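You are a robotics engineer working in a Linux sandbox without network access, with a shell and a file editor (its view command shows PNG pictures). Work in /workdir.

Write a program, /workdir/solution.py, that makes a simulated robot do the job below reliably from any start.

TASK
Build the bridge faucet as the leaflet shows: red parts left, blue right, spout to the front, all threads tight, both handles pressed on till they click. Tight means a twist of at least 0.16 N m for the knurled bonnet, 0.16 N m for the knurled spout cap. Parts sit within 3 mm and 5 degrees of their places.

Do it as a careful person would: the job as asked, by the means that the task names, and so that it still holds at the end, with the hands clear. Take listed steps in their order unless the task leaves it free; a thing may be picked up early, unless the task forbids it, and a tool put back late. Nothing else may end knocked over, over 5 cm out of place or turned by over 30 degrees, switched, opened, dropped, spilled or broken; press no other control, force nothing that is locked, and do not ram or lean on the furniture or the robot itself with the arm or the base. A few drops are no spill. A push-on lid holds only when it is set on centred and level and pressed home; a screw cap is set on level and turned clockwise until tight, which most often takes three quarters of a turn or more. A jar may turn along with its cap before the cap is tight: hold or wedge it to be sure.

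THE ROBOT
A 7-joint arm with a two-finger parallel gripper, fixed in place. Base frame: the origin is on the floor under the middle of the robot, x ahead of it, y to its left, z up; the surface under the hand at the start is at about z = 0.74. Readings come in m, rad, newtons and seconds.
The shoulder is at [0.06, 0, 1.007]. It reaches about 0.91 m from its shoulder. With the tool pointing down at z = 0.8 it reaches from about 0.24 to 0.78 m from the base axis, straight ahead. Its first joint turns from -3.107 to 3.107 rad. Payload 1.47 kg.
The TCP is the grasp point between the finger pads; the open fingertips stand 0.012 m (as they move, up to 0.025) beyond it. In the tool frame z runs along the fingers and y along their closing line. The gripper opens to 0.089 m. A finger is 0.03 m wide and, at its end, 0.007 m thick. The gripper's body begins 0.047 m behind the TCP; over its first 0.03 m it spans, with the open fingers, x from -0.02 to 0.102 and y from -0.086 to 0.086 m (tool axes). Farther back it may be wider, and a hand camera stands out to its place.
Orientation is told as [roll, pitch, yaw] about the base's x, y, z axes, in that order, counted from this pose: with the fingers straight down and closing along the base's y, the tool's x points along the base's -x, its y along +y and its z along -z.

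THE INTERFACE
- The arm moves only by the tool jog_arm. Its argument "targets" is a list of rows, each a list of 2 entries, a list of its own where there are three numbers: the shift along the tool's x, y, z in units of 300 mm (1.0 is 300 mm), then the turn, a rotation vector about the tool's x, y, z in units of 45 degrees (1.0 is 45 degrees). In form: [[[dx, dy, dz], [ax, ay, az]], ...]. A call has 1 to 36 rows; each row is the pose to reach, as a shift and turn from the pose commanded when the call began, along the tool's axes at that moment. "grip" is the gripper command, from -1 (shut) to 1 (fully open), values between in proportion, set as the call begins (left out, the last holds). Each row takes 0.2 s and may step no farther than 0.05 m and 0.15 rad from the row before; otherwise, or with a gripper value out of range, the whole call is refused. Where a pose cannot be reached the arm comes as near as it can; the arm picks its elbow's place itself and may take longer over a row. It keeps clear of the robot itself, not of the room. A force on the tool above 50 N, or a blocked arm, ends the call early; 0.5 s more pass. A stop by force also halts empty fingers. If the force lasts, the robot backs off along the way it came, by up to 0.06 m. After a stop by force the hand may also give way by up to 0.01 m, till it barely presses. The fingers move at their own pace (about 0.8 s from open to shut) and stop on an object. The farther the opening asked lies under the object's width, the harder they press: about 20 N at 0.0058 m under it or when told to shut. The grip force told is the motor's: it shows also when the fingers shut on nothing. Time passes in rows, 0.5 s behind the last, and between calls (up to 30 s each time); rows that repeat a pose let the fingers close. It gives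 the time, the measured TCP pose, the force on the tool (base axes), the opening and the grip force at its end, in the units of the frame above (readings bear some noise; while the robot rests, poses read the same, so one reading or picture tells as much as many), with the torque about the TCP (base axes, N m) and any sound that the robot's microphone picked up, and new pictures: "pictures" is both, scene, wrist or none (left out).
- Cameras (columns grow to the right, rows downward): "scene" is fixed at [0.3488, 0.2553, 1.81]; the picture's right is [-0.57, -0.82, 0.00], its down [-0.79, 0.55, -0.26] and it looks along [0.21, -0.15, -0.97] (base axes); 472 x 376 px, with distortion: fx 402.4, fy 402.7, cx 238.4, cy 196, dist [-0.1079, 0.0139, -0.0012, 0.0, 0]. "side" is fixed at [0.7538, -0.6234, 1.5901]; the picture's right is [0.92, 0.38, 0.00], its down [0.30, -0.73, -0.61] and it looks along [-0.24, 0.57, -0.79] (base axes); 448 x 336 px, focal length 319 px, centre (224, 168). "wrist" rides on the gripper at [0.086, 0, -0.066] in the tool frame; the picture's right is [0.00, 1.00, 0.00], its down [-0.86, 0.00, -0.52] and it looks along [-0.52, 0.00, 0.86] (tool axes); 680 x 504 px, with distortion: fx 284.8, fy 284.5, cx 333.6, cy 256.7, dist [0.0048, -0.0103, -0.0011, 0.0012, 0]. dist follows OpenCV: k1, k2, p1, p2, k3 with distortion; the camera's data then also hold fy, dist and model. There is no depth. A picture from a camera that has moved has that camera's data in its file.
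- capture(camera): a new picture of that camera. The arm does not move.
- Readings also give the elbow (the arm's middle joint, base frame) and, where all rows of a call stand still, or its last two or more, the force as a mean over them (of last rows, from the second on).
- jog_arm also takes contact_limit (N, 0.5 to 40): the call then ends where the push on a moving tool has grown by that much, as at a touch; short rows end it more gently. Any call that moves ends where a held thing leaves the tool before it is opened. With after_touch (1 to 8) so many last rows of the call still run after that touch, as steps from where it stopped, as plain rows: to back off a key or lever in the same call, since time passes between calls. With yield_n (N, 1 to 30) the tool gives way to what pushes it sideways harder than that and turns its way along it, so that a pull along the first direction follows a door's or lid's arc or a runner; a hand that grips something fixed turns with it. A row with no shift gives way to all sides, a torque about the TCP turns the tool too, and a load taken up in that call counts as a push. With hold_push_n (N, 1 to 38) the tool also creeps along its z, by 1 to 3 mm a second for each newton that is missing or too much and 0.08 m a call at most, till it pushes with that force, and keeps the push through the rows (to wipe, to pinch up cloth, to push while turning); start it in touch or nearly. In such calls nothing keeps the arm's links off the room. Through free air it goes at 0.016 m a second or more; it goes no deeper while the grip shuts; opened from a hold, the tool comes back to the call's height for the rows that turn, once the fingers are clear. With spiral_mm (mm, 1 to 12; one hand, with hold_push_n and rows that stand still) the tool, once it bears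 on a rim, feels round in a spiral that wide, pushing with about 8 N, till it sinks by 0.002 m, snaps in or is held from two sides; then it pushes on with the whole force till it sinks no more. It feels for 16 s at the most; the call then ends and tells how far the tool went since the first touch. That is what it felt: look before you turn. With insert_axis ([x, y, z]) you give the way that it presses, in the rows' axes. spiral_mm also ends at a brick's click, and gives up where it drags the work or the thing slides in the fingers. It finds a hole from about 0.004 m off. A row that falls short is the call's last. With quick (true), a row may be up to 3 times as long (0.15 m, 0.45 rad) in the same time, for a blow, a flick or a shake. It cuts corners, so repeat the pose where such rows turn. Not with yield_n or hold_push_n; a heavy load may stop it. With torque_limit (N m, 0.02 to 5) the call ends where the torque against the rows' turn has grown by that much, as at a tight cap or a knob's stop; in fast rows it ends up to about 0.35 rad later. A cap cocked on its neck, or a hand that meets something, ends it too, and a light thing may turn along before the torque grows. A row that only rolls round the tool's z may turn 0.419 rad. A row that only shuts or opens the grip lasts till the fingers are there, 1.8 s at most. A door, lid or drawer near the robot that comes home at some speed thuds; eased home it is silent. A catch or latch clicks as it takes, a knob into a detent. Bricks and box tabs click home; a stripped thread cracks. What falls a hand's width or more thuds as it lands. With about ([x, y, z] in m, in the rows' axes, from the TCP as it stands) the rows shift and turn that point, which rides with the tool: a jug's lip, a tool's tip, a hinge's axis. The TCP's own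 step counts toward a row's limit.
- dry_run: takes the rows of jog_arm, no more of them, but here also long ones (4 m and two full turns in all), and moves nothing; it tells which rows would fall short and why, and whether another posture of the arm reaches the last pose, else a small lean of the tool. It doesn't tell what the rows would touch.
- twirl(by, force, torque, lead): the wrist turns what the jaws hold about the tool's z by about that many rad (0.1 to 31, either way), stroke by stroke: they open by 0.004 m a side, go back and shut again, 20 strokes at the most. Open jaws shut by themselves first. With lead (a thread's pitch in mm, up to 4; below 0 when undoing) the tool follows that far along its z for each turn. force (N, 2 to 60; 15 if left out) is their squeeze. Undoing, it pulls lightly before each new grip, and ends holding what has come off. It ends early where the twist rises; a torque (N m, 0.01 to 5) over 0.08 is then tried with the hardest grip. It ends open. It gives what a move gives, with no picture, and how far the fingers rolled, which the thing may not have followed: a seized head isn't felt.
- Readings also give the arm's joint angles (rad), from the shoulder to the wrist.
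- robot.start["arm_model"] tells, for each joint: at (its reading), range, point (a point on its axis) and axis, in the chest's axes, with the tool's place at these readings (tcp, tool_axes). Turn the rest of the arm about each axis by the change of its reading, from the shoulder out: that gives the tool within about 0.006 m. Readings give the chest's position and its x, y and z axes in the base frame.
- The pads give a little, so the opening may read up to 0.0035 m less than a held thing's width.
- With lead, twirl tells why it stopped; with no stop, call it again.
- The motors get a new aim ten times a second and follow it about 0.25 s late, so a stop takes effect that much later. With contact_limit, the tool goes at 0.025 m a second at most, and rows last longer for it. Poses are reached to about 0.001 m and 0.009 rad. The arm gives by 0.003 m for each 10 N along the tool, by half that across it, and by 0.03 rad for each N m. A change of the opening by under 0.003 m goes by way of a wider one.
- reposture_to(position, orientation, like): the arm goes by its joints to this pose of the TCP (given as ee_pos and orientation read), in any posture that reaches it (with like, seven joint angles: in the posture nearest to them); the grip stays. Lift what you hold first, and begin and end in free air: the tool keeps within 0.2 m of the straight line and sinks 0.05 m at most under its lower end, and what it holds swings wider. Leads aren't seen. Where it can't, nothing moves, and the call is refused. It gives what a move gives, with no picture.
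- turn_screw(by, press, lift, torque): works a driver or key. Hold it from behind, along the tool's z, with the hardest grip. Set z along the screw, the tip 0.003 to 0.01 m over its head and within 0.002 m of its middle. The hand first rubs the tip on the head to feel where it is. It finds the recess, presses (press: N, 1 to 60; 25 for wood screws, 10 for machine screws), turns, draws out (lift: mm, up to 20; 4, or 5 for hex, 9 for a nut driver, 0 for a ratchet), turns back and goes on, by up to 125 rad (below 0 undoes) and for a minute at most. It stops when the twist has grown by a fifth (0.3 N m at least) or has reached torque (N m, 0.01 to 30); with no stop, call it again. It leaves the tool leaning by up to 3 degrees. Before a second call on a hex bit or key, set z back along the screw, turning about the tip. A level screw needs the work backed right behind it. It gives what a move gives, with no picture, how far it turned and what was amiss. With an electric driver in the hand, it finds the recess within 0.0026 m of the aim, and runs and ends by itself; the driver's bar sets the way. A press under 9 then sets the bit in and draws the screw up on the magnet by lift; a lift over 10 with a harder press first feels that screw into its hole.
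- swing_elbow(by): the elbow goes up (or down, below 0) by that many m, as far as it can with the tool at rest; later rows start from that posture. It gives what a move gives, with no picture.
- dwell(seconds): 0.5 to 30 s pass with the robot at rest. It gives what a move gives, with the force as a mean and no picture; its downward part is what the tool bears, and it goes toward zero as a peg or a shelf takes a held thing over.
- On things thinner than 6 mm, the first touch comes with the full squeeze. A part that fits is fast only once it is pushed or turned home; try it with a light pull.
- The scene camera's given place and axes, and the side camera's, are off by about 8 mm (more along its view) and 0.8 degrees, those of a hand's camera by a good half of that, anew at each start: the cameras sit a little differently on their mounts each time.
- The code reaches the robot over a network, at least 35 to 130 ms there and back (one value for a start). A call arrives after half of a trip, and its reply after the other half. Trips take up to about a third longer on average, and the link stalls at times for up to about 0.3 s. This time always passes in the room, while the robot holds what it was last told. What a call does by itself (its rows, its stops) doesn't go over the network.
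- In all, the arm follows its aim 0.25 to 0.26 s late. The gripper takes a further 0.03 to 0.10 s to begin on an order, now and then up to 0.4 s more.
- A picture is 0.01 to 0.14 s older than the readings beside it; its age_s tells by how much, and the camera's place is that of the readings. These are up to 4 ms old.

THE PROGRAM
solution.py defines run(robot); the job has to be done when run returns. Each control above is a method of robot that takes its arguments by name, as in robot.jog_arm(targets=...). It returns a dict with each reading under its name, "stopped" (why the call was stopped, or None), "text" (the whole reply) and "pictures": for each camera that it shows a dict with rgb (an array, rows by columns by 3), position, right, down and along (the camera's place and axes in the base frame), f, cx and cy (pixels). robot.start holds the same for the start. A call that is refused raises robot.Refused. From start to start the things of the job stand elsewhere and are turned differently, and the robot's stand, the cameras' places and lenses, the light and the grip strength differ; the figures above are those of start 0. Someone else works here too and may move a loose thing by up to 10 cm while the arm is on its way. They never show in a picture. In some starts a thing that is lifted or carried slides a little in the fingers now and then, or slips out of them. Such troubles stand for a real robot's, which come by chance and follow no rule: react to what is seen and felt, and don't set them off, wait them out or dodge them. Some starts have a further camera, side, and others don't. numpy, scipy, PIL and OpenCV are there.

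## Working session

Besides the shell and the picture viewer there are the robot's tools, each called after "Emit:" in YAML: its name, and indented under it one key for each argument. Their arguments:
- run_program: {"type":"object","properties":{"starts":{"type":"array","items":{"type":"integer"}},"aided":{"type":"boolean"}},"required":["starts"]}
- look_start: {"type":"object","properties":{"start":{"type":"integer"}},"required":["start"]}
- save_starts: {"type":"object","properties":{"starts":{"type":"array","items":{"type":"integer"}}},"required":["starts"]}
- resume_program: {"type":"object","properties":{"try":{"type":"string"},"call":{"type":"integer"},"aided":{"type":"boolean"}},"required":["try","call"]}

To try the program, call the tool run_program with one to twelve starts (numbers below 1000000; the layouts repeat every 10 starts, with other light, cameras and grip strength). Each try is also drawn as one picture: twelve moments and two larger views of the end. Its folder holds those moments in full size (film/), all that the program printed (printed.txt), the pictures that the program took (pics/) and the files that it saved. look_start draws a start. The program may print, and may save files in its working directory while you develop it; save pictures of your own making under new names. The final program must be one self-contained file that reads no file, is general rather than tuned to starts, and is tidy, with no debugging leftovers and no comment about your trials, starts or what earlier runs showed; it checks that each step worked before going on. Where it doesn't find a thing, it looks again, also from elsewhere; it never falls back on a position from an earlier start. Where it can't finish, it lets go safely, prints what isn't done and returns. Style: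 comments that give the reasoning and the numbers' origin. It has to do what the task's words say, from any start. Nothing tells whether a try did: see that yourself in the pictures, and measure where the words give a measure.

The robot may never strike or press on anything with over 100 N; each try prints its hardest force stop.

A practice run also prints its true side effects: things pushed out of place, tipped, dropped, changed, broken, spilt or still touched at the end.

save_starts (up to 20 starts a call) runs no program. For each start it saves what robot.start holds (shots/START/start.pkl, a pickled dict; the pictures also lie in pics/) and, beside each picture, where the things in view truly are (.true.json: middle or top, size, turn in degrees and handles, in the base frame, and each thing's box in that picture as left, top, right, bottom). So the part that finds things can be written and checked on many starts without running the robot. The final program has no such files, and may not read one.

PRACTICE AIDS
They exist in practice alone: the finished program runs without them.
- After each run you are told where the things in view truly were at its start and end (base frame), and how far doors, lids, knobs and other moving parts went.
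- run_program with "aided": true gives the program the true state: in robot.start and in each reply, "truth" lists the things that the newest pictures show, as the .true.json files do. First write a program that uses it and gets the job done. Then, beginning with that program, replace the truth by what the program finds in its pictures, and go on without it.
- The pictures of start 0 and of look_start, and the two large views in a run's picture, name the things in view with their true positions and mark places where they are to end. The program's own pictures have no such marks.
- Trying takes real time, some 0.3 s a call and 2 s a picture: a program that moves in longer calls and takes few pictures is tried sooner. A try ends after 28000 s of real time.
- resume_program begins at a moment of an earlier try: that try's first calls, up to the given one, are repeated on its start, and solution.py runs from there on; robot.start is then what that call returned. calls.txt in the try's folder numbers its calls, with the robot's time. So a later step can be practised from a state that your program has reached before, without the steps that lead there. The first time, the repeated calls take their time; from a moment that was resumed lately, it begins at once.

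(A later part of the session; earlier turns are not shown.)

```bash
cd /workdir && cat src/5_*.py
```

```text
# ---------------------------------------------------------------- planning

BALL = unit(np.array([way for way in itertools.product((-2, -1, 0, 1, 2), repeat=3) if max(map(abs, way)) == 2]))
NOTHING = np.zeros((0, 3))


@dataclass
class Access:
    """A way down to a working pose."""
    joints: np.ndarray          # the posture at its top, in free air
    path: list                  # tool poses from there down


@dataclass
class Errand:
    """How a part is picked up, and where it goes from there."""
    hold: Hold
    grip: np.ndarray
    there: Access
    onward: Access
    to_seat: bool


class Planner:
    """Finds poses and ways that keep the hand, its load and the arm over the height map."""

    def __init__(self, scene, chain, part=None):
        self.scene, self.chain, self.part = scene, chain, part
        self.heights = scene.heights(part)
        self.tight, self.roomy = (cv2.dilate(self.heights, FINE.disc(margin * MM)) for margin in (2, 8))
        # For fast moves, and a little more for their ends, which are reached only to a millimetre or two.
        self.wide = cv2.dilate(self.roomy, FINE.disc(6 * MM)) + np.float32(14 * MM)
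        self.wider = cv2.dilate(self.wide, FINE.disc(8 * MM)) + np.float32(8 * MM)

    @staticmethod
    def clearance(heights, points):
        return (points[:, 2] - heights[FINE.index(points)]).min()

    def hand_fits(self, pose, hold, heights):
        """The fingertips may come within 1 mm; each 20 mm up the hand keeps 1 mm more off."""
        for width in (hold.width, hold.opening):
            hand = hand_points(width)
            spare = MM + (fingertip(width) - hand[:, 2:]) / 20
            if self.clearance(heights, place(pose, hand) - spare * Z) < 0:
                return False
        return True

    def air(self, joints, points):
        """Clearance for a fast move of these points on the tool, and of forearm and wrist: balls of
        50 mm radius cover them, with the bow that the forearm makes round the sixth joint."""
        tool, pivots, axes = self.chain.forward(joints)
        forearm = pivots[5] - np.outer((0, 0.06, 0.12), axes[4])
        spine = np.vstack([np.linspace(pivots[3], forearm[-1], 4), forearm[:2], forearm - 0.055 * axes[5],
                           place(tool, [-0.25 * Z, -0.21 * Z])])
        links = (spine[:, None] + 0.05 * BALL).reshape(-1, 3)
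        return self.clearance(self.wide, np.vstack([links, place(tool, points)]))

    def route(self, start, goal, points):
        """Postures between which the joints can go straight: the direct way, or the lowest over things."""
        def above(joints, height):
            pose = self.chain.forward(joints)[0]
            for ease in np.linspace(0, 1, 8):       # high up the reach is shorter
                way = Z * max(0, height - pose[2, 3]) - 0.1 * ease * outward(pose[:3, 3])
                raised = self.chain.follow(lean_out(shift(way) @ pose, 0.6 * ease), joints)
                if raised is not None:
                    return raised
            return joints

        def routes():
            yield [goal]
            for height in self.scene.table + np.array([0.15, 0.22, 0.29, 0.36, 0.43]):
                up, down = above(start, height), above(goal, height)
                yield from ([up, goal], [down, goal], [up, down, goal])
            yield [up, self.chain.solve(HOME), down, goal]

        for route in routes():
            if all(self.air(joints, points) > 0 for a, b in zip([start] + route, route)
                   for joints in np.linspace(a, b, int(abs(b - a).max() / 0.03) + 2)):
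                return route
        raise NoWay("no free way for the arm")

    def viewpoints(self, target, distance, count, mount, shuffle):
        """Postures that see the target from well different sides, unhidden if that can be."""
        options = []
        for roll, lean, farther in itertools.product(np.arange(-2.8, 2.9, 0.4), (0, 0.25, 0.5, -0.3), (0, 0.05, 0.1, 0.17)):
            pose = pointing_down(target, lean, roll)
            eye = pose @ mount
            ray = eye[:3, :3] @ unit(np.array([0, -0.15, 1]))       # a little ahead of the fingertips
            pose = shift(target - ray * (distance + farther) - eye[:3, 3]) @ pose
            if self.clearance(self.wider, place(pose, hand_points(WIDE_OPEN))) > 0.01:
                hidden = self.clearance(self.heights, target - ray * np.arange(0.03, distance, 0.004)[:, None]) < 0
                options.append((0.1 * abs(roll) + abs(lean) + 6 * farther + 1.5 * hidden + shuffle(), ray, pose))
        chosen = []
        while options and len(chosen) < count:
            options.sort(key=lambda option: -option[0] - sum(4 * ramp(option[1] @ ray, 0.65, 1) for ray, _ in chosen))
            _, ray, pose = options.pop()
            joints = self.chain.solve(pose)
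            if joints is not None and self.air(joints, NOTHING) > 5 * MM:
                chosen.append((ray, joints))
        return sorted((joints for _, joints in chosen), key=lambda joints: joints[6])

    def access(self, pose, hold, grip, straight):
        """The way down to the part, or with it, whose last stretch is plumb; None if there is none."""
        if not self.hand_fits(pose, hold, self.tight):
            return None
        joints = self.chain.solve(pose)
        if joints is None or self.air(joints, NOTHING) < 0:
            return None
        hand, load = place(pose, hand_points(hold.opening)), place(pose @ inv(grip), self.part.shape.points)
        rise = max(straight + 8 * MM, load[:, 2].max() + 22 * MM - hand[:, 2].min())
        plumb = shift(Z * straight) @ pose
        joints = self.chain.follow(plumb, joints)
        if joints is None:
            return None
        for lean in (0, 0.1, 0.2, 0.3):
            top = lean_out(shift(Z * (rise + 0.05 * lean)) @ pose, lean)
            top[2, 3] -= min(0, self.clearance(self.wider, place(top @ inv(pose), np.vstack([hand, load]))))
            posture = self.chain.follow(top, joints)
            if (posture is not None and self.air(posture, NOTHING) > 5 * MM
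                    and all(self.hand_fits(step, hold, self.tight) for step in line(plumb, top, 0.02))):
                return Access(posture, [top, plumb, pose])
        return None

    @staticmethod
    def cramped(pose):
        """From 0 to 1 as the wrist comes so near the arm's foot that the elbow is all but folded."""
        return ramp(-norm((place(pose, -0.25 * Z) - SHOULDER)[:2]), -0.33, -0.24)

    def awkwardness(self, pose):
        """Least with the fingers down or leaning away, and the last joint in mid-range."""
        away = outward(pose[:3, 3])
        return ((tilt_of(-pose) / (40 * DEG)) ** 2 - 0.3 * pose[:3, 2] @ away - 0.2 * pose[:3, 0] @ away
                + 4 * self.cramped(pose))

    def first_access(self, poses, hold, grip, straight):
        poses = sorted((pose for pose in poses if self.cramped(pose) < 1),
                       key=lambda pose: self.awkwardness(pose) - 0.5 * self.hand_fits(pose, hold, self.roomy))
        return next(filter(None, (self.access(pose, hold, grip, straight) for pose in poses)), None)

    def to_seat(self, hold, grip):
        part = self.part
        seat = self.scene.seat_of(part, part.seat.rest)
        if not hold.for_fitting or tilt_of(-grip) > 95 * DEG:
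            return None
        return self.first_access([seat @ spin @ grip for spin in part.shape.spins], hold, grip,
                                 part.seat.top + 5 * MM - part.seat.rest)

    @cached_property
    def free_spots(self):
        return list(self.scene.free_spots(self.part))

    def to_table(self, hold, grip, lying):
        """A way to lay the part down on a free spot, tilted as in the given pose."""
        if tilt_of(-lying @ grip) > 72 * DEG:
            return None
        for spot in self.free_spots:
            poses = [self.scene.lay(self.part.shape, turn(Z * heading * DEG) @ turn(rotvec_of(lying)), spot) @ grip
                     for heading in range(0, 360, 45)]
            if access := self.first_access(poses, hold, grip, 0.02):
                return access
        return None

    def grips(self, hold):
        """Every grip in which the hand touches the part with its pads alone, and its demerit."""
        boxes = np.array(finger_boxes(hold.width + 3 * MM) + PALM + CAMERA_BOXES)
        for slant, edge, depth in itertools.product(range(-150, 151, 10) if hold.turned != END_TO_END else [0],
                                                    (0, -9 * MM, 9 * MM), hold.depths):
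            grip = hold.grip(slant * DEG, edge, depth)
            points = place(shift(-3 * MM * Z) @ inv(grip), self.part.shape.points)[:, None]
            if not ((points > boxes.min(1)) & (points < boxes.max(1))).all(2).any():
                yield grip, (slant / 40) ** 2 + abs(slant) / 60 + 60 * abs(edge) + 0.6 * hold.depths.index(depth)

    def pick(self, shuffle):
        """The best way to take the part straight to its seat, else to the table in a better pose,
        else to a freer spot."""
        shape = self.part.shape
        tilts = [tilt for tilt in shape.lay_downs if tilt == 0 or tilt * DEG < tilt_of(self.part.pose) - 0.2]
        if errand := (self.errand(shape.holds, ["seat", *tilts, "as it is"], shuffle)
                      or self.errand(self.skew_holds(), ["as it is"], shuffle)):
            return errand
        raise Trouble("no way to grip it")

    def skew_holds(self):
        """For a small part that lies where no proper hold fits, a pinch from any side. It either
        holds, or turns the part square to the fingers for the next attempt."""
        part, shape = self.part, self.part.shape
        if part.fitted or shape is SPOUT:
            return
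        points = shape.points - shape.middle
        bulk = points[norm(points, axis=1) < 35 * MM]       # all but a cartridge's stem
        for heading in range(0, 360, 30):
            turned = inv(part.pose) @ turn(Z * heading * DEG)
            width = round(2 * abs(bulk @ turned[:3, 1]).max(), 3)
            yield Hold(tuple(shape.middle / MM), width, (7, 3), tuple(rotvec_of(turned) / DEG), for_fitting=False)

    def errand(self, holds, goals, shuffle):
        """The best errand in one of the holds to the first goal that has one: the seat, or a tilt on the table."""
        part, options = self.part, []
        pose = part.pose
        if not part.shape.period:       # so that one of the spins has a level closing line
            level = np.cross(Z, pose[:3, 2] + 0.001 * outward(part.middle))
            pose = pose @ turn(Z * (heading_of(level @ pose[:3, :3]) - np.pi / 2))
        for wide in holds:
            narrow = replace(wide, slack=6 * MM)
            for (grip, demerit), spin in itertools.product(self.grips(wide), part.shape.spins):
                tool = pose @ spin @ grip
                if tilt_of(-tool) < 70 * DEG and abs(tool[2, 1]) < 0.55 and self.hand_fits(tool, narrow, self.tight):
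                    hold = wide if self.hand_fits(tool, wide, self.tight) else narrow
                    cost = (demerit + self.awkwardness(tool) + abs(tool[2, 1]) + shuffle() + 1.5 * (hold is narrow)
                            - 0.8 * self.hand_fits(tool, hold, self.roomy))
                    options.append((cost, hold, grip, tool))
        options.sort(key=lambda option: option[0])
        # It may stand on a 34 mm peg or in a 14 mm holder.
        straight = 0.04 if part.shape in (SPOUT, COLLAR) else 0.02
        if part.fitted:
            straight = max(0.02, self.scene.table + part.seat.top + 8 * MM - pose[2, 3])
        reach = lru_cache(None)(lambda index: self.access(options[index][3], *options[index][1:3], straight))

        def lying(grip, tool, tilt):
            """Turned about the closing line, to the side on which the hand leans least."""
            if tilt == "as it is":
                return tool @ inv(grip)
            return min((turn(grip[:3, 1] * sign * tilt * DEG) for sign in (1, -1)), key=lambda way: (way @ grip)[2, 2])

        for goal in goals:
            tried = set()
            for index, (_, hold, grip, tool) in enumerate(options):
                if id(grip) not in tried and reach(index):
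                    tried.add(id(grip))
                    if onward := (self.to_seat(hold, grip) if goal == "seat"
                                  else self.to_table(hold, grip, lying(grip, tool, goal))):
                        return Errand(hold, grip, reach(index), onward, goal == "seat")
        return None

    def strokes(self):
        """The access to the start of the longest free clockwise stroke, up to 165 degrees, and its angle."""
        part, hold, step = self.part, self.part.shape.holds[0], 15 * DEG
        seat = self.scene.seat_of(part, part.seat.rest - part.seat.thread)
        best = (0, None)
        for slant in np.array([0, 10, -10, 20, -20, 30, -30]) * DEG:
            grip = hold.grip(slant)
            starts = sorted((seat @ spin @ grip for spin in part.shape.spins),
                            key=lambda pose: self.awkwardness(turn(-Z * np.pi / 2, seat[:3, 3]) @ pose))
            for start in starts:
                access = self.access(start, hold, grip, 0.02)
                joints, count = access and access.joints, 0
                while joints is not None and count < 12:
                    pose = turn(-Z * step * count, seat[:3, 3]) @ start
                    before, joints = joints, self.chain.follow(pose, joints)
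                    if (joints is None or count and abs(joints - before)[:3].max() > 0.1
                            or not self.hand_fits(pose, hold, self.tight) or self.air(joints, NOTHING) < 0):
                        break
                    best = max(best, (step * count, access), key=lambda pair: pair[0])
                    count += 1
            if best[0] > 40 * DEG:
                return best[::-1]
        raise Trouble("no room to turn it")
```

```bash
cd /workdir && sed -n 1,270p src/6_*.py
```

```text
# ---------------------------------------------------------------- the job

HOME = pointing_down(np.array([0.33, 0, 1.15]))
# Bearing, distance and height from the base, and lean: six overlapping views of the table,
# from well above the tallest thing on it and clear of the wall at the left.
SURVEY = [pointing_down(np.array([SHOULDER[0] + far * np.cos(bearing), far * np.sin(bearing), height]), lean)
          for bearing, far, height, lean in ((0, 0.42, 1.1, 0.5), (-0.65, 0.48, 1.08, 0.5), (-0.35, 0.66, 1.06, 0.35),
                                             (0, 0.66, 1.06, 0.35), (0.35, 0.66, 1.06, 0.35), (0.65, 0.43, 1.08, 0.55))]
MATCH = 0.6                     # a true outline scores 0.7 and more, a chance one about 0.35
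FAINT_MATCH = 0.45              # for what is far off, or stands before brass
IN_PLACE = 3 * MM               # as asked
TWIST = 0.19                    # N m: the 0.16 asked for, and 2.5 times the noise of a mean of three readings
TOUCH = 0.6                     # N: five times the noise of a weighing
GIVE = 0.4 * MM                 # how far the held spout's sleeve springs for each N, as measured
ATTEMPTS = 8
# Where a part catches on a rim it is tried again in rings, spaced by about the fits' play.
PECKS = [radius * MM * np.array([np.sin(angle), -np.cos(angle), 0]) for radius, count in ((0, 2), (0.8, 5), (1.6, 8))
         for angle in 2.4 * np.arange(count)]


def parts_list():
    """The parts in the leaflet's order, with the heights of their seats as measured on the faucet."""
    def seat(top, entry, rest, push, thread=0):
        return Seat(top * MM, entry * MM, rest * MM, push, thread * MM)

    sides = (("left", "red", -0.1), ("right", "blue", 0.1))
    return [*(Part(f"{colour} cartridge", CARTRIDGE, colour, x, seat(118, 118, 97, 4)) for _, colour, x in sides),
            *(Part(f"{side} bonnet", BONNET, "brass", x, seat(171, 141, 112, 4, 4.5)) for side, _, x in sides),
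            Part("collar", COLLAR, "white", 0, seat(178, 166, 112, 5)),
            Part("spout", SPOUT, "brass", 0, seat(178, 166, 126, 2)),
            Part("spout cap", CAP, "brass", 0, seat(178, 178, 171, 6, 3.8)),
            *(Part(f"{colour} handle", HANDLE, colour, x, seat(171, 171, 153, 6)) for _, colour, x in sides)]


@dataclass
class Load:
    """What the fingers hold."""
    part: Part
    hold: Hold
    grip: np.ndarray            # the tool's pose in the part's frame


class Builder:
    def __init__(self, robot):
        self.arm, self.scene, self.load = Arm(robot), Scene(parts_list()), None
        self.random, self.attempt = np.random.default_rng(0), 0

    # ---- moving

    def planner(self, but=None):
        return Planner(self.scene, self.arm.chain, but)

    def check(self, stopped):
        if self.load and abs(self.arm.width - self.load.hold.width) > 5 * MM:
            raise Trouble("it slipped in the fingers or out of them")
        if stopped:
            raise Trouble(f"a move ended early: {stopped}")

    def rise(self, planner, points):
        """Feels its way up till these points on the tool are in free air; if that doesn't do, also
        towards the middle of the arm's reach."""
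        arm = self.arm
        for share in (0, 0.1, 0.2):
            if (lack := -planner.air(arm.joints, points)) >= 0:
                here = arm.pose[:3, 3]
                aside = share * (SHOULDER + 0.45 * outward(here) - here)
                self.check(arm.feel([shift((*aside[:2], min(lack + 6 * MM, 0.2))) @ arm.pose], 12))

    def travel(self, joints, opening=None):
        """Goes to a posture through free air: with its load, or else with the fingers opened so wide."""
        arm, load = self.arm, self.load
        planner, points = self.planner(load and load.part), hand_points(opening or load.hold.width)
        if load:
            points = np.vstack([points, place(inv(load.grip), load.part.shape.points)])
        self.rise(planner, points)
        if opening and abs(arm.width - opening) > 1.5 * MM:
            arm.open_to(opening)
        for posture in planner.route(arm.joints, joints, points):
            self.check(arm.carry(posture) if load else arm.repose(posture))

    # ---- looking

    def views_from(self, postures):
        """With the fingers wide open, out of the picture. Two views do if one can't be got to."""
        views = []
        for joints in postures:
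            with suppress(NoWay):
                self.travel(joints, WIDE_OPEN)
                views.append(self.arm.look())
        if len(views) < 2:
            raise Trouble("no place to look from")
        return views

    def survey(self):
        return self.views_from(self.arm.chain.solve(pose) for pose in SURVEY)

    def close_views(self, shape, pose):
        """From as near as the whole thing is seen well; from four sides for the body, which all fits rest on."""
        distance, count = {BODY: (0.3, 4), SPOUT: (0.26, 3)}.get(shape, (0.2, 3))
        return self.views_from(self.planner().viewpoints(place(pose, shape.middle), distance, count,
                                                         self.arm.mount, self.shuffle))

    def shuffle(self):
        """Added to the cost of each choice, so that a new attempt doesn't repeat the last one."""
        return 0.3 * self.attempt * self.random.random()

    def learn_scene(self):
        arm, scene = self.arm, self.scene
        views = self.survey()
        arm.camera.wood = wood_of(views)
        arm.calibrate(views)
        loose = [part for part in scene.parts if not part.fitted]
        for part in loose:
            part.pose = None
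        close = self.close_views(BODY, scene.find_body(views))
        features = arm.calibrate(views + close)
        scene.table = np.median(features[abs(features[:, 2] - scene.table) < 8 * MM, 2])
        score, pose = Fitter(scene.body, close).best([scene.find_body(views)], UPRIGHT)
        if score < FAINT_MATCH:
            raise Trouble("the faucet body was not found")
        pose[2, 3] = scene.table
        scene.move_body(face_front(pose, features))
        scene.map_ground(views, features)
        # Large and plain things first, so that what they explain can't mislead the rest.
        for part in sorted(loose, key=lambda part: (SPOUT, HANDLE, CARTRIDGE, BONNET, CAP, COLLAR).index(part.shape)):
            part.pose = next((pose for score, pose in scene.candidates(part, views) if score > MATCH), None)
        scene.map_pegs(views)

    def measure_body(self):
        """The slab stands loose: it can creep under a twist, or be moved by someone."""
        body = self.scene.body
        fitter = Fitter(body, self.close_views(BODY, body.pose), self.scene.known(body))
        score, pose = fitter.best([body.pose], RESTING)
        if score < MATCH or abs(place(pose, SLAB) - place(body.pose, SLAB)).max() > 8 * MM:
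            self.learn_scene()
        else:
            self.scene.move_body(pose)

    def confirm(self, part, pose):
        """Looks closely at a loose part where it should be, and forgets that place if it isn't there."""
        part.pose = pose
        try:
            views = self.close_views(part.shape, pose)
        finally:
            part.pose = None
        others = [] if part.shape is SPOUT else self.scene.ways_to_lie(part.shape, place(pose, part.shape.middle))
        score, pose = self.scene.fit_loose(part, views, [pose, *others])
        if score > MATCH:
            part.pose = pose
        return views

    def locate(self, part):
        """Looks where the part was last seen, then round about, then all over the table."""
        nearby = self.confirm(part, part.pose) if part.pose is not None else []
        for look in (lambda: nearby, self.survey):
            if part.pose is None and (views := look()):
                for score, pose in self.scene.candidates(part, views)[:3]:
                    if part.pose is None and score > FAINT_MATCH:
                        self.confirm(part, pose)
        if part.pose is None:
            self.inspect(part)      # it may have fallen onto its own seat

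    def inspect(self, part):
        """Looks at a part on the faucet; gives how high over its rest it is."""
        scene, seat = self.scene, part.seat
        guesses = [scene.seat_of(part, height) for height in np.arange(seat.rest, seat.top + 5 * MM, 5 * MM)]
        if part.fitted:
            guesses.insert(0, part.pose)
        part.pose, part.fitted = guesses[0], True
        views = self.close_views(part.shape, part.pose)
        home = inv(scene.seat_of(part, seat.rest))

        def doubt(pose):
            """The faucet's own brass has like outlines, beside the seat and under it."""
            off = (home @ pose)[:3, 3]
            return norm(off[:2]) > 3 * MM + 0.3 * max(0, off[2]) or off[2] < -seat.thread - 4 * MM

        fitter = Fitter(part, views, scene.known(part))
        score, pose = fitter.best(guesses, (1, 1, 1, 0.1, 0.1, 1), doubt)
        if score < (FAINT_MATCH if part.shape in (COLLAR, CAP) else MATCH):
            # It may hang askew on the top of its seat, where it would stand out clearly.
            score, pose = fitter.best([guesses[-2] @ turn(Z * angle) @ turn(0.4 * X) @ turn(-Z * angle)
                                       for angle in range(6)], doubt=doubt)
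            if score < 0.8:
                part.pose, part.fitted = None, False
                raise Trouble("it is not to be seen")
        part.pose = pose
        return (home @ pose)[2, 3]

    def measure_grip(self, grip, drops=(0, -3, 3, 6, 9, 13)):
        """Finds how the load has moved in the fingers since it had this grip."""
        arm, load = self.arm, self.load
        view = arm.look()
        self.check(None)
        expected, points = arm.pose @ inv(grip), load.part.shape.points
        pose = Fitter(load.part, [view], held=True).in_hand(expected, drops)
        moved = norm(view.project(place(pose, points)) - view.project(place(expected, points)), axis=1).max()
        # One view is no surer than the grip as it was planned: to 1 px on the spout, 3 px on small parts.
        load.grip = inv(pose) @ arm.pose if moved > (1 if load.part.shape is SPOUT else 3) else grip

    @property
    def height(self):
        """Of the load's underside over the table."""
        return (self.arm.pose @ inv(self.load.grip))[2, 3] - self.scene.table

    # ---- handling

    def pinch(self, part, hold, pose):
        """Shuts the fingers, centred to half a millimetre so that they don't drag the part."""
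        self.check(self.arm.steer(np.zeros(3), pose[:3, 3], 0.5 * MM))
        self.arm.open_to(0)
        if abs(self.arm.width - hold.width) > 4 * MM:       # the pads give by up to 3.5 mm
            if part.fitted:
                part.pose, part.fitted = None, False
            raise Trouble("the fingers missed it")

    def grasp(self, part):
        """Takes hold of the part; gives the errand that this begins."""
        arm, errand = self.arm, self.planner(part).pick(self.shuffle)
        _, plumb, pose = errand.there.path
        self.travel(errand.there.joints, errand.hold.opening)
        if not part.fitted:
            fitter = Fitter(part, [arm.look()], self.scene.known(part))
            if fitter.score(fitter.refine(part.pose, (3, 2, 2), RESTING)) < 0.4 and fitter.views[0].shows(part.middle):
                raise Trouble("it is no longer there")
        self.check(arm.feel([plumb, shift(2 * MM * Z) @ pose]))
        self.pinch(part, errand.hold, pose)
        part.pose = pose @ inv(errand.grip)
        miss = inv(pose) @ arm.pose     # the pads take out what lies along their closing line
        self.load = Load(part, errand.hold, errand.grip @ shift(miss[:3, 3] * (1, 0, 1)) @ turn(rotvec_of(miss) * Y))
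        return errand

    def fetch(self, part):
        """Picks the part up and takes it to its seat, or to where it can be gripped better."""
        errand = self.grasp(part)
        top, plumb, pose = errand.there.path
        part.fitted = False
        if tilt_of(part.pose) < 5 * DEG:        # it sags on its peg, and would bind there
            upright = turn(np.cross(part.pose[:3, 2], Z), place(part.pose, 17 * MM * Z))
            pose, plumb = upright @ pose, plumb @ inv(pose) @ upright @ pose
        self.check(self.arm.feel([shift(MM * Z) @ pose, plumb, top], 12))
        (self.put_on if errand.to_seat else self.lay_down)(errand.onward)

    def lay_down(self, access):
        top, plumb, pose = access.path
        self.travel(access.joints)
        self.check(self.arm.feel([plumb]))
        self.arm.feel([shift(-3 * MM * Z) @ pose], 3, 2 * MM)
        self.let_go([plumb, top])

    def let_go(self, way_up):
        """The fingers first draw back along themselves: one may be under the spout's arch."""
        arm, load, self.load = self.arm, self.load, None
        load.part.pose = arm.pose @ inv(load.grip)
        arm.open_to(load.hold.opening)
        back = -0.02 * arm.pose[:3, 2]
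        self.check(arm.feel([shift(back) @ arm.pose, *(shift(back * (1, 1, 0)) @ way_up)]))

    def aim(self, height):
        """The tool's pose that has the load upright on its seat's axis, turned as little as can be."""
        part, grip = self.load.part, self.load.grip
        seat = self.scene.seat_of(part, height)
        spin = spin_of(inv(seat) @ self.arm.pose @ inv(grip))
        if part.shape.period:
            spin -= wrap(spin, part.shape.period)
        return seat @ turn(Z * spin) @ grip

    def put_on(self, access):
```

```bash
cd /workdir && sed -n 270,520p src/6_*.py; cat mk.sh build.sh dev/hooks.py dev/drop.py
```

```text
    def put_on(self, access):
        """Sets the load on its seat and lets go once it is home, or so far on that it can only slide home."""
        arm, load = self.arm, self.load
        part, seat = load.part, load.part.seat
        planner = self.planner(part)
        self.measure_grip(load.grip)
        access = planner.to_seat(load.hold, load.grip) or access
        self.travel(access.joints)
        self.measure_grip(load.grip)
        if not planner.hand_fits(self.aim(seat.rest + 4 * MM), load.hold, planner.heights):
            raise Trouble("its seat can't be reached in this grip")
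        self.check(arm.feel([self.aim(seat.top + 5 * MM)]))
        arm.heard = ""
        if not (self.ease_on if part.shape is SPOUT else self.peck_on)():
            raise Trouble("it keeps catching on the way to its seat")
        part.fitted = True
        self.let_go([shift(Z * (access.path[1][2, 3] - access.path[2][2, 3])) @ arm.pose, access.path[0]])

    def centre(self, pose):
        """Nudges the load's foot to where it is at this pose of the tool, well within the fits' play."""
        foot = inv(self.load.grip)[:3, 3]
        self.check(self.arm.steer(foot, place(pose, foot), 0.3 * MM))

    def peck_on(self):
        """Lowers the load, again a little aside each time that it catches; gives whether it got on."""
        seat, carried = self.load.part.seat, self.load.grip
        for count, peck in enumerate(PECKS):
            self.lower(self.scene.body.pose[:3, :3] @ peck)
            self.check(None)
            if self.height < seat.rest + MM or count > 1 and self.height < (seat.rest + seat.entry) / 2:
                return True
            self.arm.feel([shift(4 * MM * Z) @ self.arm.pose], 12)
            self.measure_grip(carried, (0, -3, 3, 6))
        return False

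    def lower(self, peck):
        """Lowers the load along its seat's axis, aimed so far aside, for as long as it gets on."""
        arm, seat = self.arm, self.load.part.seat
        if self.height > seat.entry:
            pose = shift(peck) @ self.aim(seat.entry + 2 * MM)
            if arm.feel([shift(2 * MM * Z) @ pose], seat.push, 2 * MM):
                return
            self.centre(pose)
        before = np.inf
        while seat.rest + MM < self.height < before - MM:
            before = self.height
            aside = peck if before > seat.entry else peck / 3
            arm.feel([shift(aside) @ self.aim(max(before - 8 * MM, seat.rest - 2 * MM))], seat.push, MM)
            if self.height > seat.entry - 2 * MM:
                return

    def ease_on(self):
        """As peck_on, for the spout. A touch makes it pivot in the fingers, the sleeve to the back,
        so it is aimed a little to the front, and centred anew by feel if it catches."""
        arm, seat = self.arm, self.load.part.seat
        weight, centred = arm.weigh(3), False
        for count, peck in enumerate(PECKS):
            # The sleeve has five times as much play on the stud as on the riser under it.
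            self.sink(self.scene.body.pose[:3, :3] @ (peck * (0 if centred else 5) - 0.4 * MM * Y), weight)
            # The camera looks along the sleeve, so its height is known only to 4 mm.
            if self.height < seat.rest + 4 * MM or count > 1 and self.height < (seat.rest + seat.entry) / 2:
                return True
            self.check(arm.feel([shift(Z * (max(0, seat.entry - self.height) + 5 * MM)) @ arm.pose], 12))
            centred = self.feel_stud(weight)
            if not centred:
                self.measure_grip(self.load.grip)
        return False

    def sink(self, aside, weight):
        """Lowers the spout step by step, giving way to the side, till the faucet keeps taking some of its
        weight. A contact stop would come too late: the spout pivots at 2.5 N."""
        arm, seat, foot = self.arm, self.load.part.seat, inv(self.load.grip)[:3, 3]
        pose = shift(aside) @ self.aim(self.height - MM)
        arm.jog(line(arm.pose, pose, 2 * MM, 0.02))
        axis, caught = place(pose, foot), 0
        for _ in range(120):
            push, here = arm.weigh() - weight, place(arm.pose, foot)
            # Further down, friction on the riser takes some weight too.
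            caught = caught + 1 if push[2] > (TOUCH if self.height > seat.entry - 5 * MM else seat.push) else 0
            if caught > 3 or self.height < seat.rest - 4 * MM:
                return
            step = (axis - here) / 3        # a single miss is mostly the arm's coarse steps
            if norm(push[:2]) > TOUCH:
                step = np.clip(GIVE * push, -MM, MM)
                axis = here + step
            self.check(arm.nudge((*step[:2], 0 if caught else -1.2 * MM)))

    def feel_stud(self, weight):
        """Nudges the sleeve from side to side against the stud. Midway between the touches it is on the
        riser's axis, which tells how it has pivoted. Gives False if the stud isn't inside it."""
        arm, load, body = self.arm, self.load, self.scene.body.pose
        pose, foot = arm.pose, inv(load.grip)[:3, 3]

        def play(way):
            arm.nudge((pose - arm.pose)[:3, 3])
            for _ in range(15):
                self.check(arm.nudge(0.7 * MM * way))
                push = (weight - arm.weigh()) * (1, 1, 0)
                if norm(push) > TOUCH and push @ way > 0:
                    return (place(arm.pose, foot) - place(pose, foot) - GIVE * push) @ way
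            return None

        for way in -body[:3, [1, 0, 1]].T:
            if (forth := play(way)) is None or (back := play(-way)) is None:
                return False
            pose = shift(way * (forth - back) / 2) @ pose
        held = pose @ inv(load.grip)
        pinch, closing = place(held, np.array(load.hold.centre) * MM), pose[:3, 1]
        off, swing = np.array([body[:3, 3] - held[:3, 3], np.cross(closing, held[:3, 3] - pinch)]) * (1, 1, 0)
        angle = off @ swing / (swing @ swing)
        load.grip = inv(shift(off - angle * swing) @ turn(angle * closing, pinch) @ held) @ pose
        return True

    # ---- the steps

    def install(self, part):
        """Till it is seen on its seat; a part that lies badly takes a round or two to turn over."""
        for _ in range(6):
            if not part.fitted:
                self.locate(part)
            if part.fitted and self.inspect(part) < IN_PLACE:
                return
            later = self.scene.parts[self.scene.parts.index(part) + 1:]
            if any(other.fitted and other.across == part.across for other in later):
                raise Trouble("it doesn't look seated, but other parts are on top of it")
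            self.fetch(part)
        raise Trouble("it does not get onto its seat")

    def tighten(self, axis, room):
        """Turns on by at most room, in steps so small that the twist can be read; gives the most that held.
        The pads slip at 0.2 to 0.3 N m, so the thread can't be stripped."""
        arm, twists, best = self.arm, [], 0
        for _ in range(min(50, int(room / 0.015))):
            arm.jog([turn(-Z * 0.015, axis) @ arm.pose])
            twists.append(arm.reading["wrist_torque"][2])
            best = max(best, sum(twists[-3:]) / 3)
            if best > 1.2 * TWIST or len(twists) > 15 and best < 0.06:      # tight, or still running free
                break
        return best

    def screw(self, part):
        """Turns a part down its thread, stroke by stroke, till it is felt to be tight and seen to be down."""
        self.install(part)
        arm, hold = self.arm, part.shape.holds[0]
        access, angle = self.planner(part).strokes()
        top, plumb, start = access.path
        axis = self.scene.seat_of(part, 0)[:3, 3]
        pitch = part.seat.thread / (6 * np.pi)      # per radian
        self.travel(access.joints, hold.opening)
        self.check(arm.feel([plumb]))
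        turned, twists = 0, [0, 0]
        # A twist that is only just enough must be felt twice. The thread has three turns.
        while twists[-1] < 1.2 * TWIST and twists[-2] < TWIST and turned < 10 * np.pi:
            pose = shift(Z * max(0, part.seat.thread - pitch * turned)) @ start
            self.check(arm.feel([pose]))
            self.pinch(part, hold, pose)
            pose = arm.pose
            # Half again the pitch keeps a light push on the thread. It runs at about 0.03 N m, so 0.14 is its end.
            if arm.jog([shift(-Z * 1.5 * pitch * a) @ turn(-Z * a, axis) @ pose for a in steps(0, angle, 0.1)],
                       torque_limit=0.14):
                twists = sorted([*twists, self.tighten(axis, angle - abs(spin_of(arm.pose @ inv(pose))))])
            done = abs(spin_of(arm.pose @ inv(pose)))
            turned += max(done, 0.5)
            arm.open_to(hold.opening)
            self.check(arm.jog([turn(-Z * a, axis) @ pose for a in steps(done, 0, 0.13)]))
        self.check(arm.feel([plumb, top]))
        self.measure_body()
        if twists[-1] < TWIST or self.inspect(part) > 2 * MM - part.seat.thread:
            raise Trouble(f"it did not screw down tight ({twists[-1]:.2f} N m)")

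    def press(self, part):
        """A handle most often clicks as it is set on; else it is gripped again and pushed harder."""
        self.install(part)
        if "snap" not in self.arm.heard:
            top, plumb, pose = self.grasp(part).there.path
            self.arm.feel([shift(-6 * MM * Z) @ pose], 12, MM)
            self.let_go([plumb, top])
            if "snap" not in self.arm.heard and self.inspect(part) > 0.7 * MM:
                raise Trouble("it did not click")

    def swivel(self, part):
        """The spout turns freely on its riser. 2.5 degrees would put its middle 3 mm off, and a look is
        good to about 0.7; the aim is eased only if turning it doesn't get it closer."""
        for allowed in np.array([0.8, 1.2, 1.8, 2.4]) * DEG:
            self.install(part)
            off = spin_of(inv(self.scene.body.pose) @ part.pose)
            if abs(off) < allowed:
                return
            top, plumb, _ = self.grasp(part).there.path
            axis, pose = self.scene.body.pose[:3, 3], self.arm.pose
            way = [turn(-Z * angle, axis) for angle in steps(0, off, 0.05)]
            self.check(self.arm.feel([swing @ pose for swing in way]))
            self.check(self.arm.steer(np.zeros(3), (way[-1] @ pose)[:3, 3], 0.5 * MM))
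            self.let_go([way[-1] @ plumb, way[-1] @ top])
        raise Trouble("it does not stay pointing to the front")

    def recover(self):
        """Empties the hand without dropping anything: on a free spot, or else on what is under it."""
        arm, load = self.arm, self.load
        arm.jog([arm.pose] * 3)         # time for the fingers to shut, if the load has left them
        if load and not load.part.fitted and arm.width > 4 * MM:
            load.hold = replace(load.hold, width=round(arm.width, 3))
            with suppress(Trouble):
                if access := self.planner(load.part).to_table(load.hold, load.grip, load.part.pose):
                    self.lay_down(access)
        if self.load and arm.width < 4 * MM:
            self.load, load.part.fitted = None, False
            load.part.pose = self.scene.lay(load.part.shape, np.eye(4), arm.pose[:3, 3])
        elif self.load:
            arm.feel([shift(-Z * self.height) @ arm.pose], 3)
            self.let_go([shift(0.03 * Z) @ arm.pose])
        elif arm.reading["gripper_force"] > 2:
            arm.open_to(arm.width + 8 * MM)

    def persist(self, name, step):
        """Tries a step several times; gives whether it worked."""
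        for self.attempt in range(ATTEMPTS):
            try:
                if self.attempt:
                    self.recover()
                    if self.scene.body.pose is not None:
                        self.measure_body()
                step()
                return True
            except Trouble as trouble:
                print(f"{name}: {trouble}")
        return False

    def build(self):
        ways = {BONNET: self.screw, CAP: self.screw, HANDLE: self.press, SPOUT: self.swivel}
        plan = {"finding the parts": self.learn_scene}
        plan.update((part.name, partial(ways.get(part.shape, self.install), part)) for part in self.scene.parts)
        plan["last look at the spout"] = plan["spout"]
        left = list(itertools.dropwhile(lambda name: self.persist(name, plan[name]), plan))
        try:
            self.recover()
            self.travel(self.arm.chain.solve(HOME), WIDE_OPEN)
        except Trouble as trouble:
            print(f"moving clear: {trouble}")
        print(f"Not done: {', '.join(left)}." if left else "The faucet is built.")


def run(robot):
    Builder(robot).build()
#!/bin/bash
# dev build: solution.py = src + hooks (+ optional extra file)
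cd /workdir; ./build.sh; cat dev/sol.py dev/hooks.py $1 > solution.py; python3 -m py_compile solution.py
#!/bin/bash
cd /workdir; cat src/*.py > dev/sol.py


# ================= dev hooks (not part of the final program)
import pickle as _pk, time as _time, traceback as _tb, os as _os
np.set_printoptions(suppress=True, linewidth=250, precision=3)
_LOG = open('log.txt', 'w'); _S = SimpleNamespace(n=0, pic=0, truth=[], b=None, t0=_time.time(), ov=0)
def _log(*a): print(*a, file=_LOG, flush=True)
def _mm(v): return (np.asarray(v) * 1e3).round(1)
_TN = {'red cartridge': 'red cartridge', 'blue cartridge': 'blue cartridge', 'left bonnet': 'knurled bonnet', 'right bonnet': 'knurled bonnet', 'collar': 'porcelain collar', 'spout': 'swan neck spout', 'spout cap': 'knurled spout cap', 'red handle': 'hot handle', 'blue handle': 'cold handle', 'faucet body': 'faucet body on its granite slab'}
def _err(part, pose):
    P = np.vstack([part.shape.points, SLAB]) if part.shape is BODY else part.shape.points
    c = place(pose, (P.min(0) + P.max(0)) / 2); T = [t for t in _S.truth if t['name'] == _TN[part.name]]
    o = f'at {_mm(pose[:3,3]-[0,0,.74])} tilt {tilt_of(pose)/DEG:.1f}'
    if not T: return o
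    t = min(T, key=lambda t: norm(c - t['centre']))
    return o + f" TRUTH d{_mm(c-t['centre'])} tilt {t['tilt']}" + (f" dyaw {wrap(heading_of(pose[:,0])-t['yaw']*DEG,part.shape.period)/DEG:.1f}" if part.shape.period else '')
def _draw(v, shape, pose, size=260):
    P, n, o = outline(shape, pose, v)
    if len(P) < 3: return np.zeros((size, size, 3), np.uint8)
    u = v.project(P); c = (u.min(0) + u.max(0)) / 2; k = size / (np.ptp(u, axis=0).max() * 1.5 + 10)
    M = np.array([[k, 0, size / 2 - k * c[0]], [0, k, size / 2 - k * c[1]]]); im = cv2.warpAffine(v.rgb, M, (size, size), flags=cv2.INTER_CUBIC)
    for q in u * k + M[:, 2]: cv2.circle(im, tuple((q * 16).astype(int).tolist()), 12, (0, 255, 0), -1, cv2.LINE_AA, 4)
    return im
def _wrap(cls, name):
    def deco(f):
        old = getattr(cls, name); setattr(cls, name, lambda self, *a, **k: f(old, self, *a, **k))
    return deco
@_wrap(Arm, 'call')
def _(old, s, control, **k):
    r = old(s, control, **k); l = s.reading; _S.n += 1
    if l.get('pictures') and 'truth' in l: _S.truth = l['truth']
    _log(f"    #{_S.n} {l['time_s']} {control[:4]}{len(k.get('targets',''))}", {a: (round(b, 2) if isinstance(b, float) else b) for a, b in k.items() if a not in ('targets', 'position', 'orientation', 'like')} or '', _mm(s.pose[:3, 3] - [0, 0, .74]), 'F', l.get('mean force', l['wrist_force']), l['wrist_torque'], 'w', l['width'], l['gripper_force'], 'q357', s.joints[2::2].round(2), ('STOP ' + r[:60]) if r else '', ('HEARD ' + str(l['heard'])) if l.get('heard') else '')
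    return r
@_wrap(Arm, 'look')
def _(old, s):
    v = old(s); _S.pic += 1; v.n = _S.pic; _os.makedirs('v', exist_ok=True)
    p = dict(s.reading['pictures']['wrist']); p['rgb'] = cv2.imencode('.png', p['rgb'])[1]
    _pk.dump((p, v.camera.error, v.camera.wood, v.tool, v.width, _S.truth), open(f'v/{v.n}.pkl', 'wb')); return v
@_wrap(Arm, 'steer')
def _(old, s, point, target, *a, **k):
    n = _S.n; r = old(s, point, target, *a, **k); _log('  steer', _S.n - n, _mm(place(s.pose, point) - target)); return r
def _overlay(part, views, pose, tag):
    _os.makedirs('ov', exist_ok=True)
    if views: cv2.imwrite(f'ov/{_S.pic:03d}_{tag}.jpg', np.hstack([_draw(v, part.shape, pose) for v in views[:4]])[..., ::-1])
@_wrap(Fitter, '__init__')
def _(old, s, part, *a, **k): old(s, part, *a, **k); s.part = part
def _seatinfo(s, pose):
    b = _S.b.scene
    if b.body.pose is not None and s.part.seat:
        rel = inv(b.seat_of(s.part, 0)) @ pose
        if norm(rel[:2, 3]) < .03: return f' seat {_mm(rel[:3,3])}' + (f' spin {wrap(spin_of(rel),s.shape.period)/DEG:.1f}' if s.shape.period else '')
    return ''
@_wrap(Fitter, 'best')
def _(old, s, guesses, *a, **k):
    guesses = list(guesses); sc, pose = old(s, guesses, *a, **k)
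    if not s.loose:
        _log(f"  fixed {s.part.name} v{[v.n for v in s.views]} {sc:.2f}", _err(s.part, pose) + _seatinfo(s, pose)); _overlay(s.part, s.views, pose, 'fixed')
        _pk.dump((s.part.name, False, [v.n for v in s.views], guesses, pose, _S.b.scene.body.pose), open('fits.pkl', 'ab'))
    return sc, pose
@_wrap(Fitter, 'in_hand')
def _(old, s, e, *a):
    r = old(s, e, *a); sc, pose = r if isinstance(r, tuple) else (0, r); R = s.views[0].tool[:3, :3]
    _log(f"  held v{s.views[0].n} {sc:.2f}", _err(s.part, pose).split('] ', 1)[1], f'moved {_mm((pose[:3,3]-e[:3,3])@R)} {(rotvec_of(pose@inv(e))@R/DEG)[1]:.1f}' + _seatinfo(s, pose)); _overlay(s.part, s.views, pose, 'held')
    _pk.dump((s.part.name, True, [v.n for v in s.views], [e], pose, _S.b.scene.body.pose), open('fits.pkl', 'ab'))
    return r
@_wrap(Scene, 'fit_loose')
def _(old, s, part, views, guesses):
    sc, pose = old(s, part, views, guesses); _log(f'  loose {part.name} v{[v.n for v in views]} {sc:.2f}', _err(part, pose))
    if _S.pic > 10: _overlay(part, views, pose, 'loose')
    return sc, pose
@_wrap(Planner, 'pick')
def _(old, s, *a):
    r = old(s, *a); hold, grip, acc, tilt = r.hold, r.grip, r.there, None if r.to_seat else r.onward.path[-1] @ inv(r.grip)
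    _log(f'  pick hold {([h.centre for h in s.part.shape.holds]+[0]*5+[hold.centre]).index(hold.centre)}/{hold.slack*1e3:.0f} slant {tilt_of(-grip)/DEG:.0f} grip {_mm(grip[:3,3])} tooltilt {tilt_of(-acc.path[-1])/DEG:.0f} then', tilt if tilt is None else round(tilt_of(tilt) / DEG)); return r
def _trace(name):
    @_wrap(Builder, name)
    def _(old, s, *a, **k):
        _S.b = s; _log(f'{name.upper()} #{_S.n} real {_time.time()-_S.t0:.0f}', *[x.name for x in a if isinstance(x, Part)])
        if name in ('install', 'recover'):
            _os.makedirs('state', exist_ok=True); sc = s.scene
            _pk.dump(dict(arm={k: getattr(s.arm, k) for k in ('offset', 'mount')}, cam=(s.arm.camera.error, s.arm.camera.wood), table=sc.table, maps=[cv2.imencode('.png', (m * 20000).clip(0, 65535).round().astype(np.uint16))[1] for m in (sc.ground, sc.furniture)], parts=[{k: v for k, v in vars(p).items() if k not in ('shape', 'seat')} for p in [sc.body] + sc.parts]), open(f'state/{_S.n}.pkl', 'wb'))
        try: return old(s, *a, **k)
        except Trouble as t:
            if not hasattr(t, 'told'): t.told = 1; _log('TROUBLE', t)
            raise
        except Exception: _log('CRASH', _tb.format_exc()); raise
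for _n in ('learn_scene', 'install', 'locate', 'inspect', 'fetch', 'lay_down', 'put_on', 'screw', 'recover', 'press', 'swivel', 'survey', 'measure_body', 'grasp'):
    if hasattr(Builder, _n): _trace(_n)
@_wrap(Builder, 'tighten')
def _(old, s, *a):
    n = _S.n; r = old(s, *a); _log(f'  tighten {_S.n-n} {r:.2f} grip {s.arm.reading["gripper_force"]}'); return r
@_wrap(Builder, 'feel_stud')
def _(old, s, *a):
    n = _S.n; g = s.load.grip; h = s.height; r = old(s, *a); d = g @ inv(s.load.grip); _log(f'  feel_stud {_S.n-n} {r} h {h*1e3:.1f} moved {_mm(d[:3,3])} {(rotvec_of(d)/DEG).round(1)}'); return r
@_wrap(Builder, 'sink')
def _(old, s, aside, w):
    n = _S.n; r = old(s, aside, w); B = s.scene.body.pose; _log(f'  sink #{n}-{_S.n} aside {_mm(aside@B[:3,:3])[:2]} foot {_mm((inv(B)@s.arm.pose@inv(s.load.grip))[:3,3])} push {((s.arm.reading.get("mean force",w)-w)@B[:3,:3]).round(1)}'); return r
@_wrap(Arm, 'weigh')
def _(old, s, *a):
    r = old(s, *a); b = _S.b
    if b.load: B = b.scene.body.pose; _log(f'    #{_S.n} W {_mm((inv(B)@s.pose@inv(b.load.grip))[:3,3])} {(r@B[:3,:3]).round(1)}')
    return r

# ---- dev only: let go of parts in mid-carry, to exercise the recovery
_D = SimpleNamespace(rng=None, todo=None)
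@_wrap(Arm, 'carry')
def _(old, s, joints):
    if _D.rng is None:
        _D.rng = np.random.default_rng(int(s.robot.start['pictures']['wrist']['rgb'].sum()))
        _D.todo = {n for n, p in _DROP.items() if _D.rng.random() < p}; _log('DROPS', _D.todo)
    name = _S.b.load.part.name
    if name not in _D.todo: return old(s, joints)
    _D.todo.discard(name); f = _D.rng.random()
    old(s, s.joints + (joints - s.joints) * max(f, .05)); _log(f'DROP {name} at {_mm(s.pose[:3,3]-[0,0,.74])}')
    p = s.pose; q = shift(.03 * Z) @ p @ turn(Y * -.45)
    if s.chain.follow(q, s.joints) is not None and tilt_of(-q) < .8: s.jog(line(p, q, .02))
    s.open_to(min(s.width + 8 * MM, WIDE_OPEN)); s.open_to(0)
    return 'the held thing left the tool'
_DROP = {'red cartridge': .3, 'blue cartridge': .4, 'right bonnet': .5, 'collar': .2, 'spout': .6, 'spout cap': .9, 'red handle': .3, 'blue handle': .3}
```

```bash
cd /workdir && ./mk.sh && ./sm.sh 027; cat sm.sh tr.sh lg.sh; ls runs/027_start68 runs/027_start68/film; ./tr.sh 027_start68 "DROP spout" 2 40 | cut -c1-220
```

```text
027_start60: !it slipped in the fing|T0.24(8,21N)| thud|!it slipped in the fing|T0.23(9,19N)| thud|!it slipped in the fing| thud|!it slipped in the fing| sink #626-660 foot [-0.7 0.3 165.7] push [-0.4 0.6 1.4]| feel_stud 104 True h 171.4 moved [1.5 -1.1 0. ] [0. -1.4 0. ]| sink #765-847 foot [-0.3 -0.2 126.3] push [0.5 0.5 5.3]| thud|!it slipped in the fing|T0.22(15,22N)|T0.23(6,21N)|!it slipped in the fing| snap| snap
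027_start61: T0.24(5,27N)|T0.23(8,27N)| thud|!it slipped in the fing| thud|!it slipped in the fing|!it slipped in the fing| sink #527-629 foot [0.2 0.2 126.7] push [-0.8 0.5 2.3]| thud|!it slipped in the fing|T0.24(6,27N)| thud|!it slipped in the fing| snap|!it slipped in the fing| snap
027_start62:  thud|!it slipped in the fing| thud|!it slipped in the fing|!it keeps catching on t|!it keeps catching on t|T0.24(3,21N)| thud|!it slipped in the fing|T0.23(9,21N)| thud|!it slipped in the fing| sink #876-980 foot [0.7 -0.6 125.9] push [-0.2 2.5 3.1]| thud|!it slipped in the fing|T0.23(14,21N)| snap| snap
027_start63:  thud|!it slipped in the fing|!reposture_to was refus|T0.24(3,20N)| thud|!it slipped in the fing|T0.24(4,21N)|!it slipped in the fing| sink #577-689 foot [1. 1.3 125.8] push [0.4 -3.2 3.8]|!it slipped in the fing|TROUBLE it is no longer there|T0.24(7,21N)| thud|!it slipped in the fing| snap|!it slipped in the fing| snap
027_start64:  thud|!it slipped in the fing|!it slipped in the fing|T0.25(12,24N)| thud|!it slipped in the fing|T0.23(9,27N)| thud|!it slipped in the fing|TROUBLE no way to grip it| sink #695-797 foot [-0.3 0.4 127. ] push [-0.7 -1.5 3.3]| thud|!it slipped in the fing|T0.23(9,27N)| snap| snap
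027_start65:  thud|!it slipped in the fing|!it keeps catching on t|!it keeps catching on t|TROUBLE it is no longer there|T0.24(9,24N)|T0.25(11,27N)| sink #963-1063 foot [0.2 -0.9 128.2] push [0.1 -0.6 5.8]|!it slipped in the fing|!it slipped in the fing|T0.18(3,28N)|T0.25(7,27N)| snap| snap
027_start66:  thud|!it slipped in the fing|T0.23(3,25N)|!it slipped in the fing|T0.24(9,25N)|!it keeps catching on t| thud|!it slipped in the fing| sink #641-751 foot [-0.1 0.3 125.8] push [-1.1 0.8 5.7]|T0.24(7,24N)| snap|TROUBLE it is no longer there| thud|!it slipped in the fing| snap
027_start68:  thud|!it slipped in the fing|T0.23(9,21N)| thud|!it slipped in the fing|!it slipped in the fing|T0.24(12,23N)| thud|!it slipped in the fing|TROUBLE it is not to be seen|TROUBLE it is not to be seen|TROUBLE it is not to be seen|TROUBLE it is not to be seen|TROUBLE it is not to be seen|TROUBLE it is not to be seen|TROUBLE it is not to be seen
#!/bin/bash
# one-line summary per run
for d in runs/$1_*; do echo -n "${d#runs/}: "; grep -E 'sink|feel_stud|tighten|TROUBLE|HEARD|CRASH' $d/log.txt | sed -E 's/ +/ /g; s/\[ /[/g; s/^ (#[0-9]+).*HEARD//; s/ tighten ([0-9]+) ([0-9.]+) grip ([0-9]+).*/T\2(\1,\3N)/; s/ aside \[[^]]*\]//; s/TROUBLE (.{22}).*/!\1/' | cut -c1-100 | paste -sd'|' ; done
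#!/bin/bash
/workdir/lg.sh $1 | grep -v 'fixed faucet' | grep -B${3:-3} -A${4:-6} -E "$2" | cut -c1-125
#!/bin/bash
# condensed log from the first INSTALL on
sed -n '/^INSTALL/,$p' /workdir/runs/$1/log.txt | grep -vE '^    #|^(LOCATE|FETCH|PUT_ON|INSPECT|GRASP|MEASURE_BODY|PRESS|SWIVEL|SCREW)' | sed -E 's/ +/ /g; s/\[ /[/g; s/ at \[[^]]*\]//; s/ real [0-9]+//; s/TRUTH/T/' | awk '/^ steer/{printf "%s;", $2; next}1' | cut -c1-170
runs/027_start68:
calls.txt
film
film.png
fits.pkl
log.txt
ov
pics
printed.txt
solution.py
state
v

runs/027_start68/film:
00_0s.png
01_38s.png
02_111s.png
03_160s.png
04_223s.png
05_363s.png
06_512s.png
07_785s.png
08_923s.png
09_1080s.png
10_1330s.png
11_1525s.png
 pick hold 0/16 slant 0 grip [-0. -65. 91.] tooltilt 2 then None
1; held v113 0.00 tilt 3.0 T d[-0.8 -0. 4.2] tilt 3 dyaw 0.5 moved [1.9 -0.2 -1.3] 1.3
DROP spout
TROUBLE it slipped in the fingers or out of them
RECOVER #571
INSTALL #584 spout
 loose spout v[118, 119, 120] -0.04 tilt 0.5 T d[20.1 70.8 7.3] tilt 90 dyaw 89.1
 loose spout v[118, 119, 120] 0.02 tilt 86.7 T d[28.5 -5.3 -44.8] tilt 90 dyaw -49.4
SURVEY #591
 loose spout v[121, 122, 123, 124, 125, 126] 0.12 tilt 4.5 T d[23.4 -1.3 22.1] tilt 90 dyaw -115.0
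 fixed spout v[127, 128, 129] 0.10 tilt 1.5 T d[-23.9 265.1 162. ] tilt 90 dyaw 82.2 seat [-3.4 5.3 158.4] spin 2.1
 fixed spout v[127, 128, 129] 0.14 tilt 19.5 T d[-44.2 265.4 159.8] tilt 90 dyaw 81.8 seat [-2.9 4.1 160.3] spin 2.1
TROUBLE it is not to be seen
RECOVER #611
INSTALL #622 spout
SURVEY #622
 loose spout v[134, 135, 136, 137, 138, 139] 0.02 tilt 11.1 T d[24.4 4.8 -1.7] tilt 90 dyaw -111.6
 fixed spout v[140, 141, 142] 0.16 tilt 0.8 T d[-18.4 255.7 146.4] tilt 90 dyaw 83.9 seat [2.1 -5.8 140.3] spin 3.8
 fixed spout v[140, 141, 142] 0.09 tilt 23.8 T d[-42.8 257.1 162.3] tilt 90 dyaw 76.5 seat [9.7 -5.6 165.1] spin -3.1
TROUBLE it is not to be seen
RECOVER #643
INSTALL #656 spout
SURVEY #656
 loose spout v[147, 148, 149, 150, 151, 152] 0.14 tilt 3.2 T d[23.2 -1.4 18.8] tilt 90 dyaw -114.5
 fixed spout v[153, 154, 155] 0.11 tilt 1.4 T d[-18.4 261.6 143.2] tilt 90 dyaw 84.4 seat [1.5 -0.4 136.5] spin 4.3
 fixed spout v[153, 154, 155] 0.11 tilt 17.3 T d[-32. 240.9 158.9] tilt 90 dyaw 68.1 seat [4.1 -8.4 172.4] spin -13.3
TROUBLE it is not to be seen
RECOVER #677
INSTALL #689 spout
SURVEY #689
 loose spout v[160, 161, 162, 163, 164, 165] 0.09 tilt 4.0 T d[23. -2.5 21.3] tilt 90 dyaw -115.2
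 fixed spout v[166, 167, 168] 0.11 tilt 0.7 T d[-27.8 259. 165.4] tilt 90 dyaw 78.5 seat [-1.8 -3.4 159.4] spin -1.5
 fixed spout v[166, 167, 168] 0.14 tilt 20.7 T d[-26. 245.6 138.9] tilt 90 dyaw 83.0 seat [-0.3 1.3 159.9] spin 4.0
TROUBLE it is not to be seen
RECOVER #710
INSTALL #722 spout
SURVEY #722
 loose spout v[173, 174, 175, 176, 177, 178] 0.23 tilt 107.3 T d[-45.8 -11.4 -10.4] tilt 90 dyaw 15.2
 fixed spout v[179, 180, 181] 0.18 tilt 3.6 T d[-19.7 258.6 157.6] tilt 90 dyaw 83.6 seat [1.7 -6.1 148.5] spin 3.5
 fixed spout v[179, 180, 181] 0.15 tilt 22.5 T d[-42.2 282.5 185.8] tilt 90 dyaw 88.7 seat [-8.9 -1.3 165.6] spin 6.4
TROUBLE it is not to be seen
RECOVER #742
INSTALL #753 spout
```

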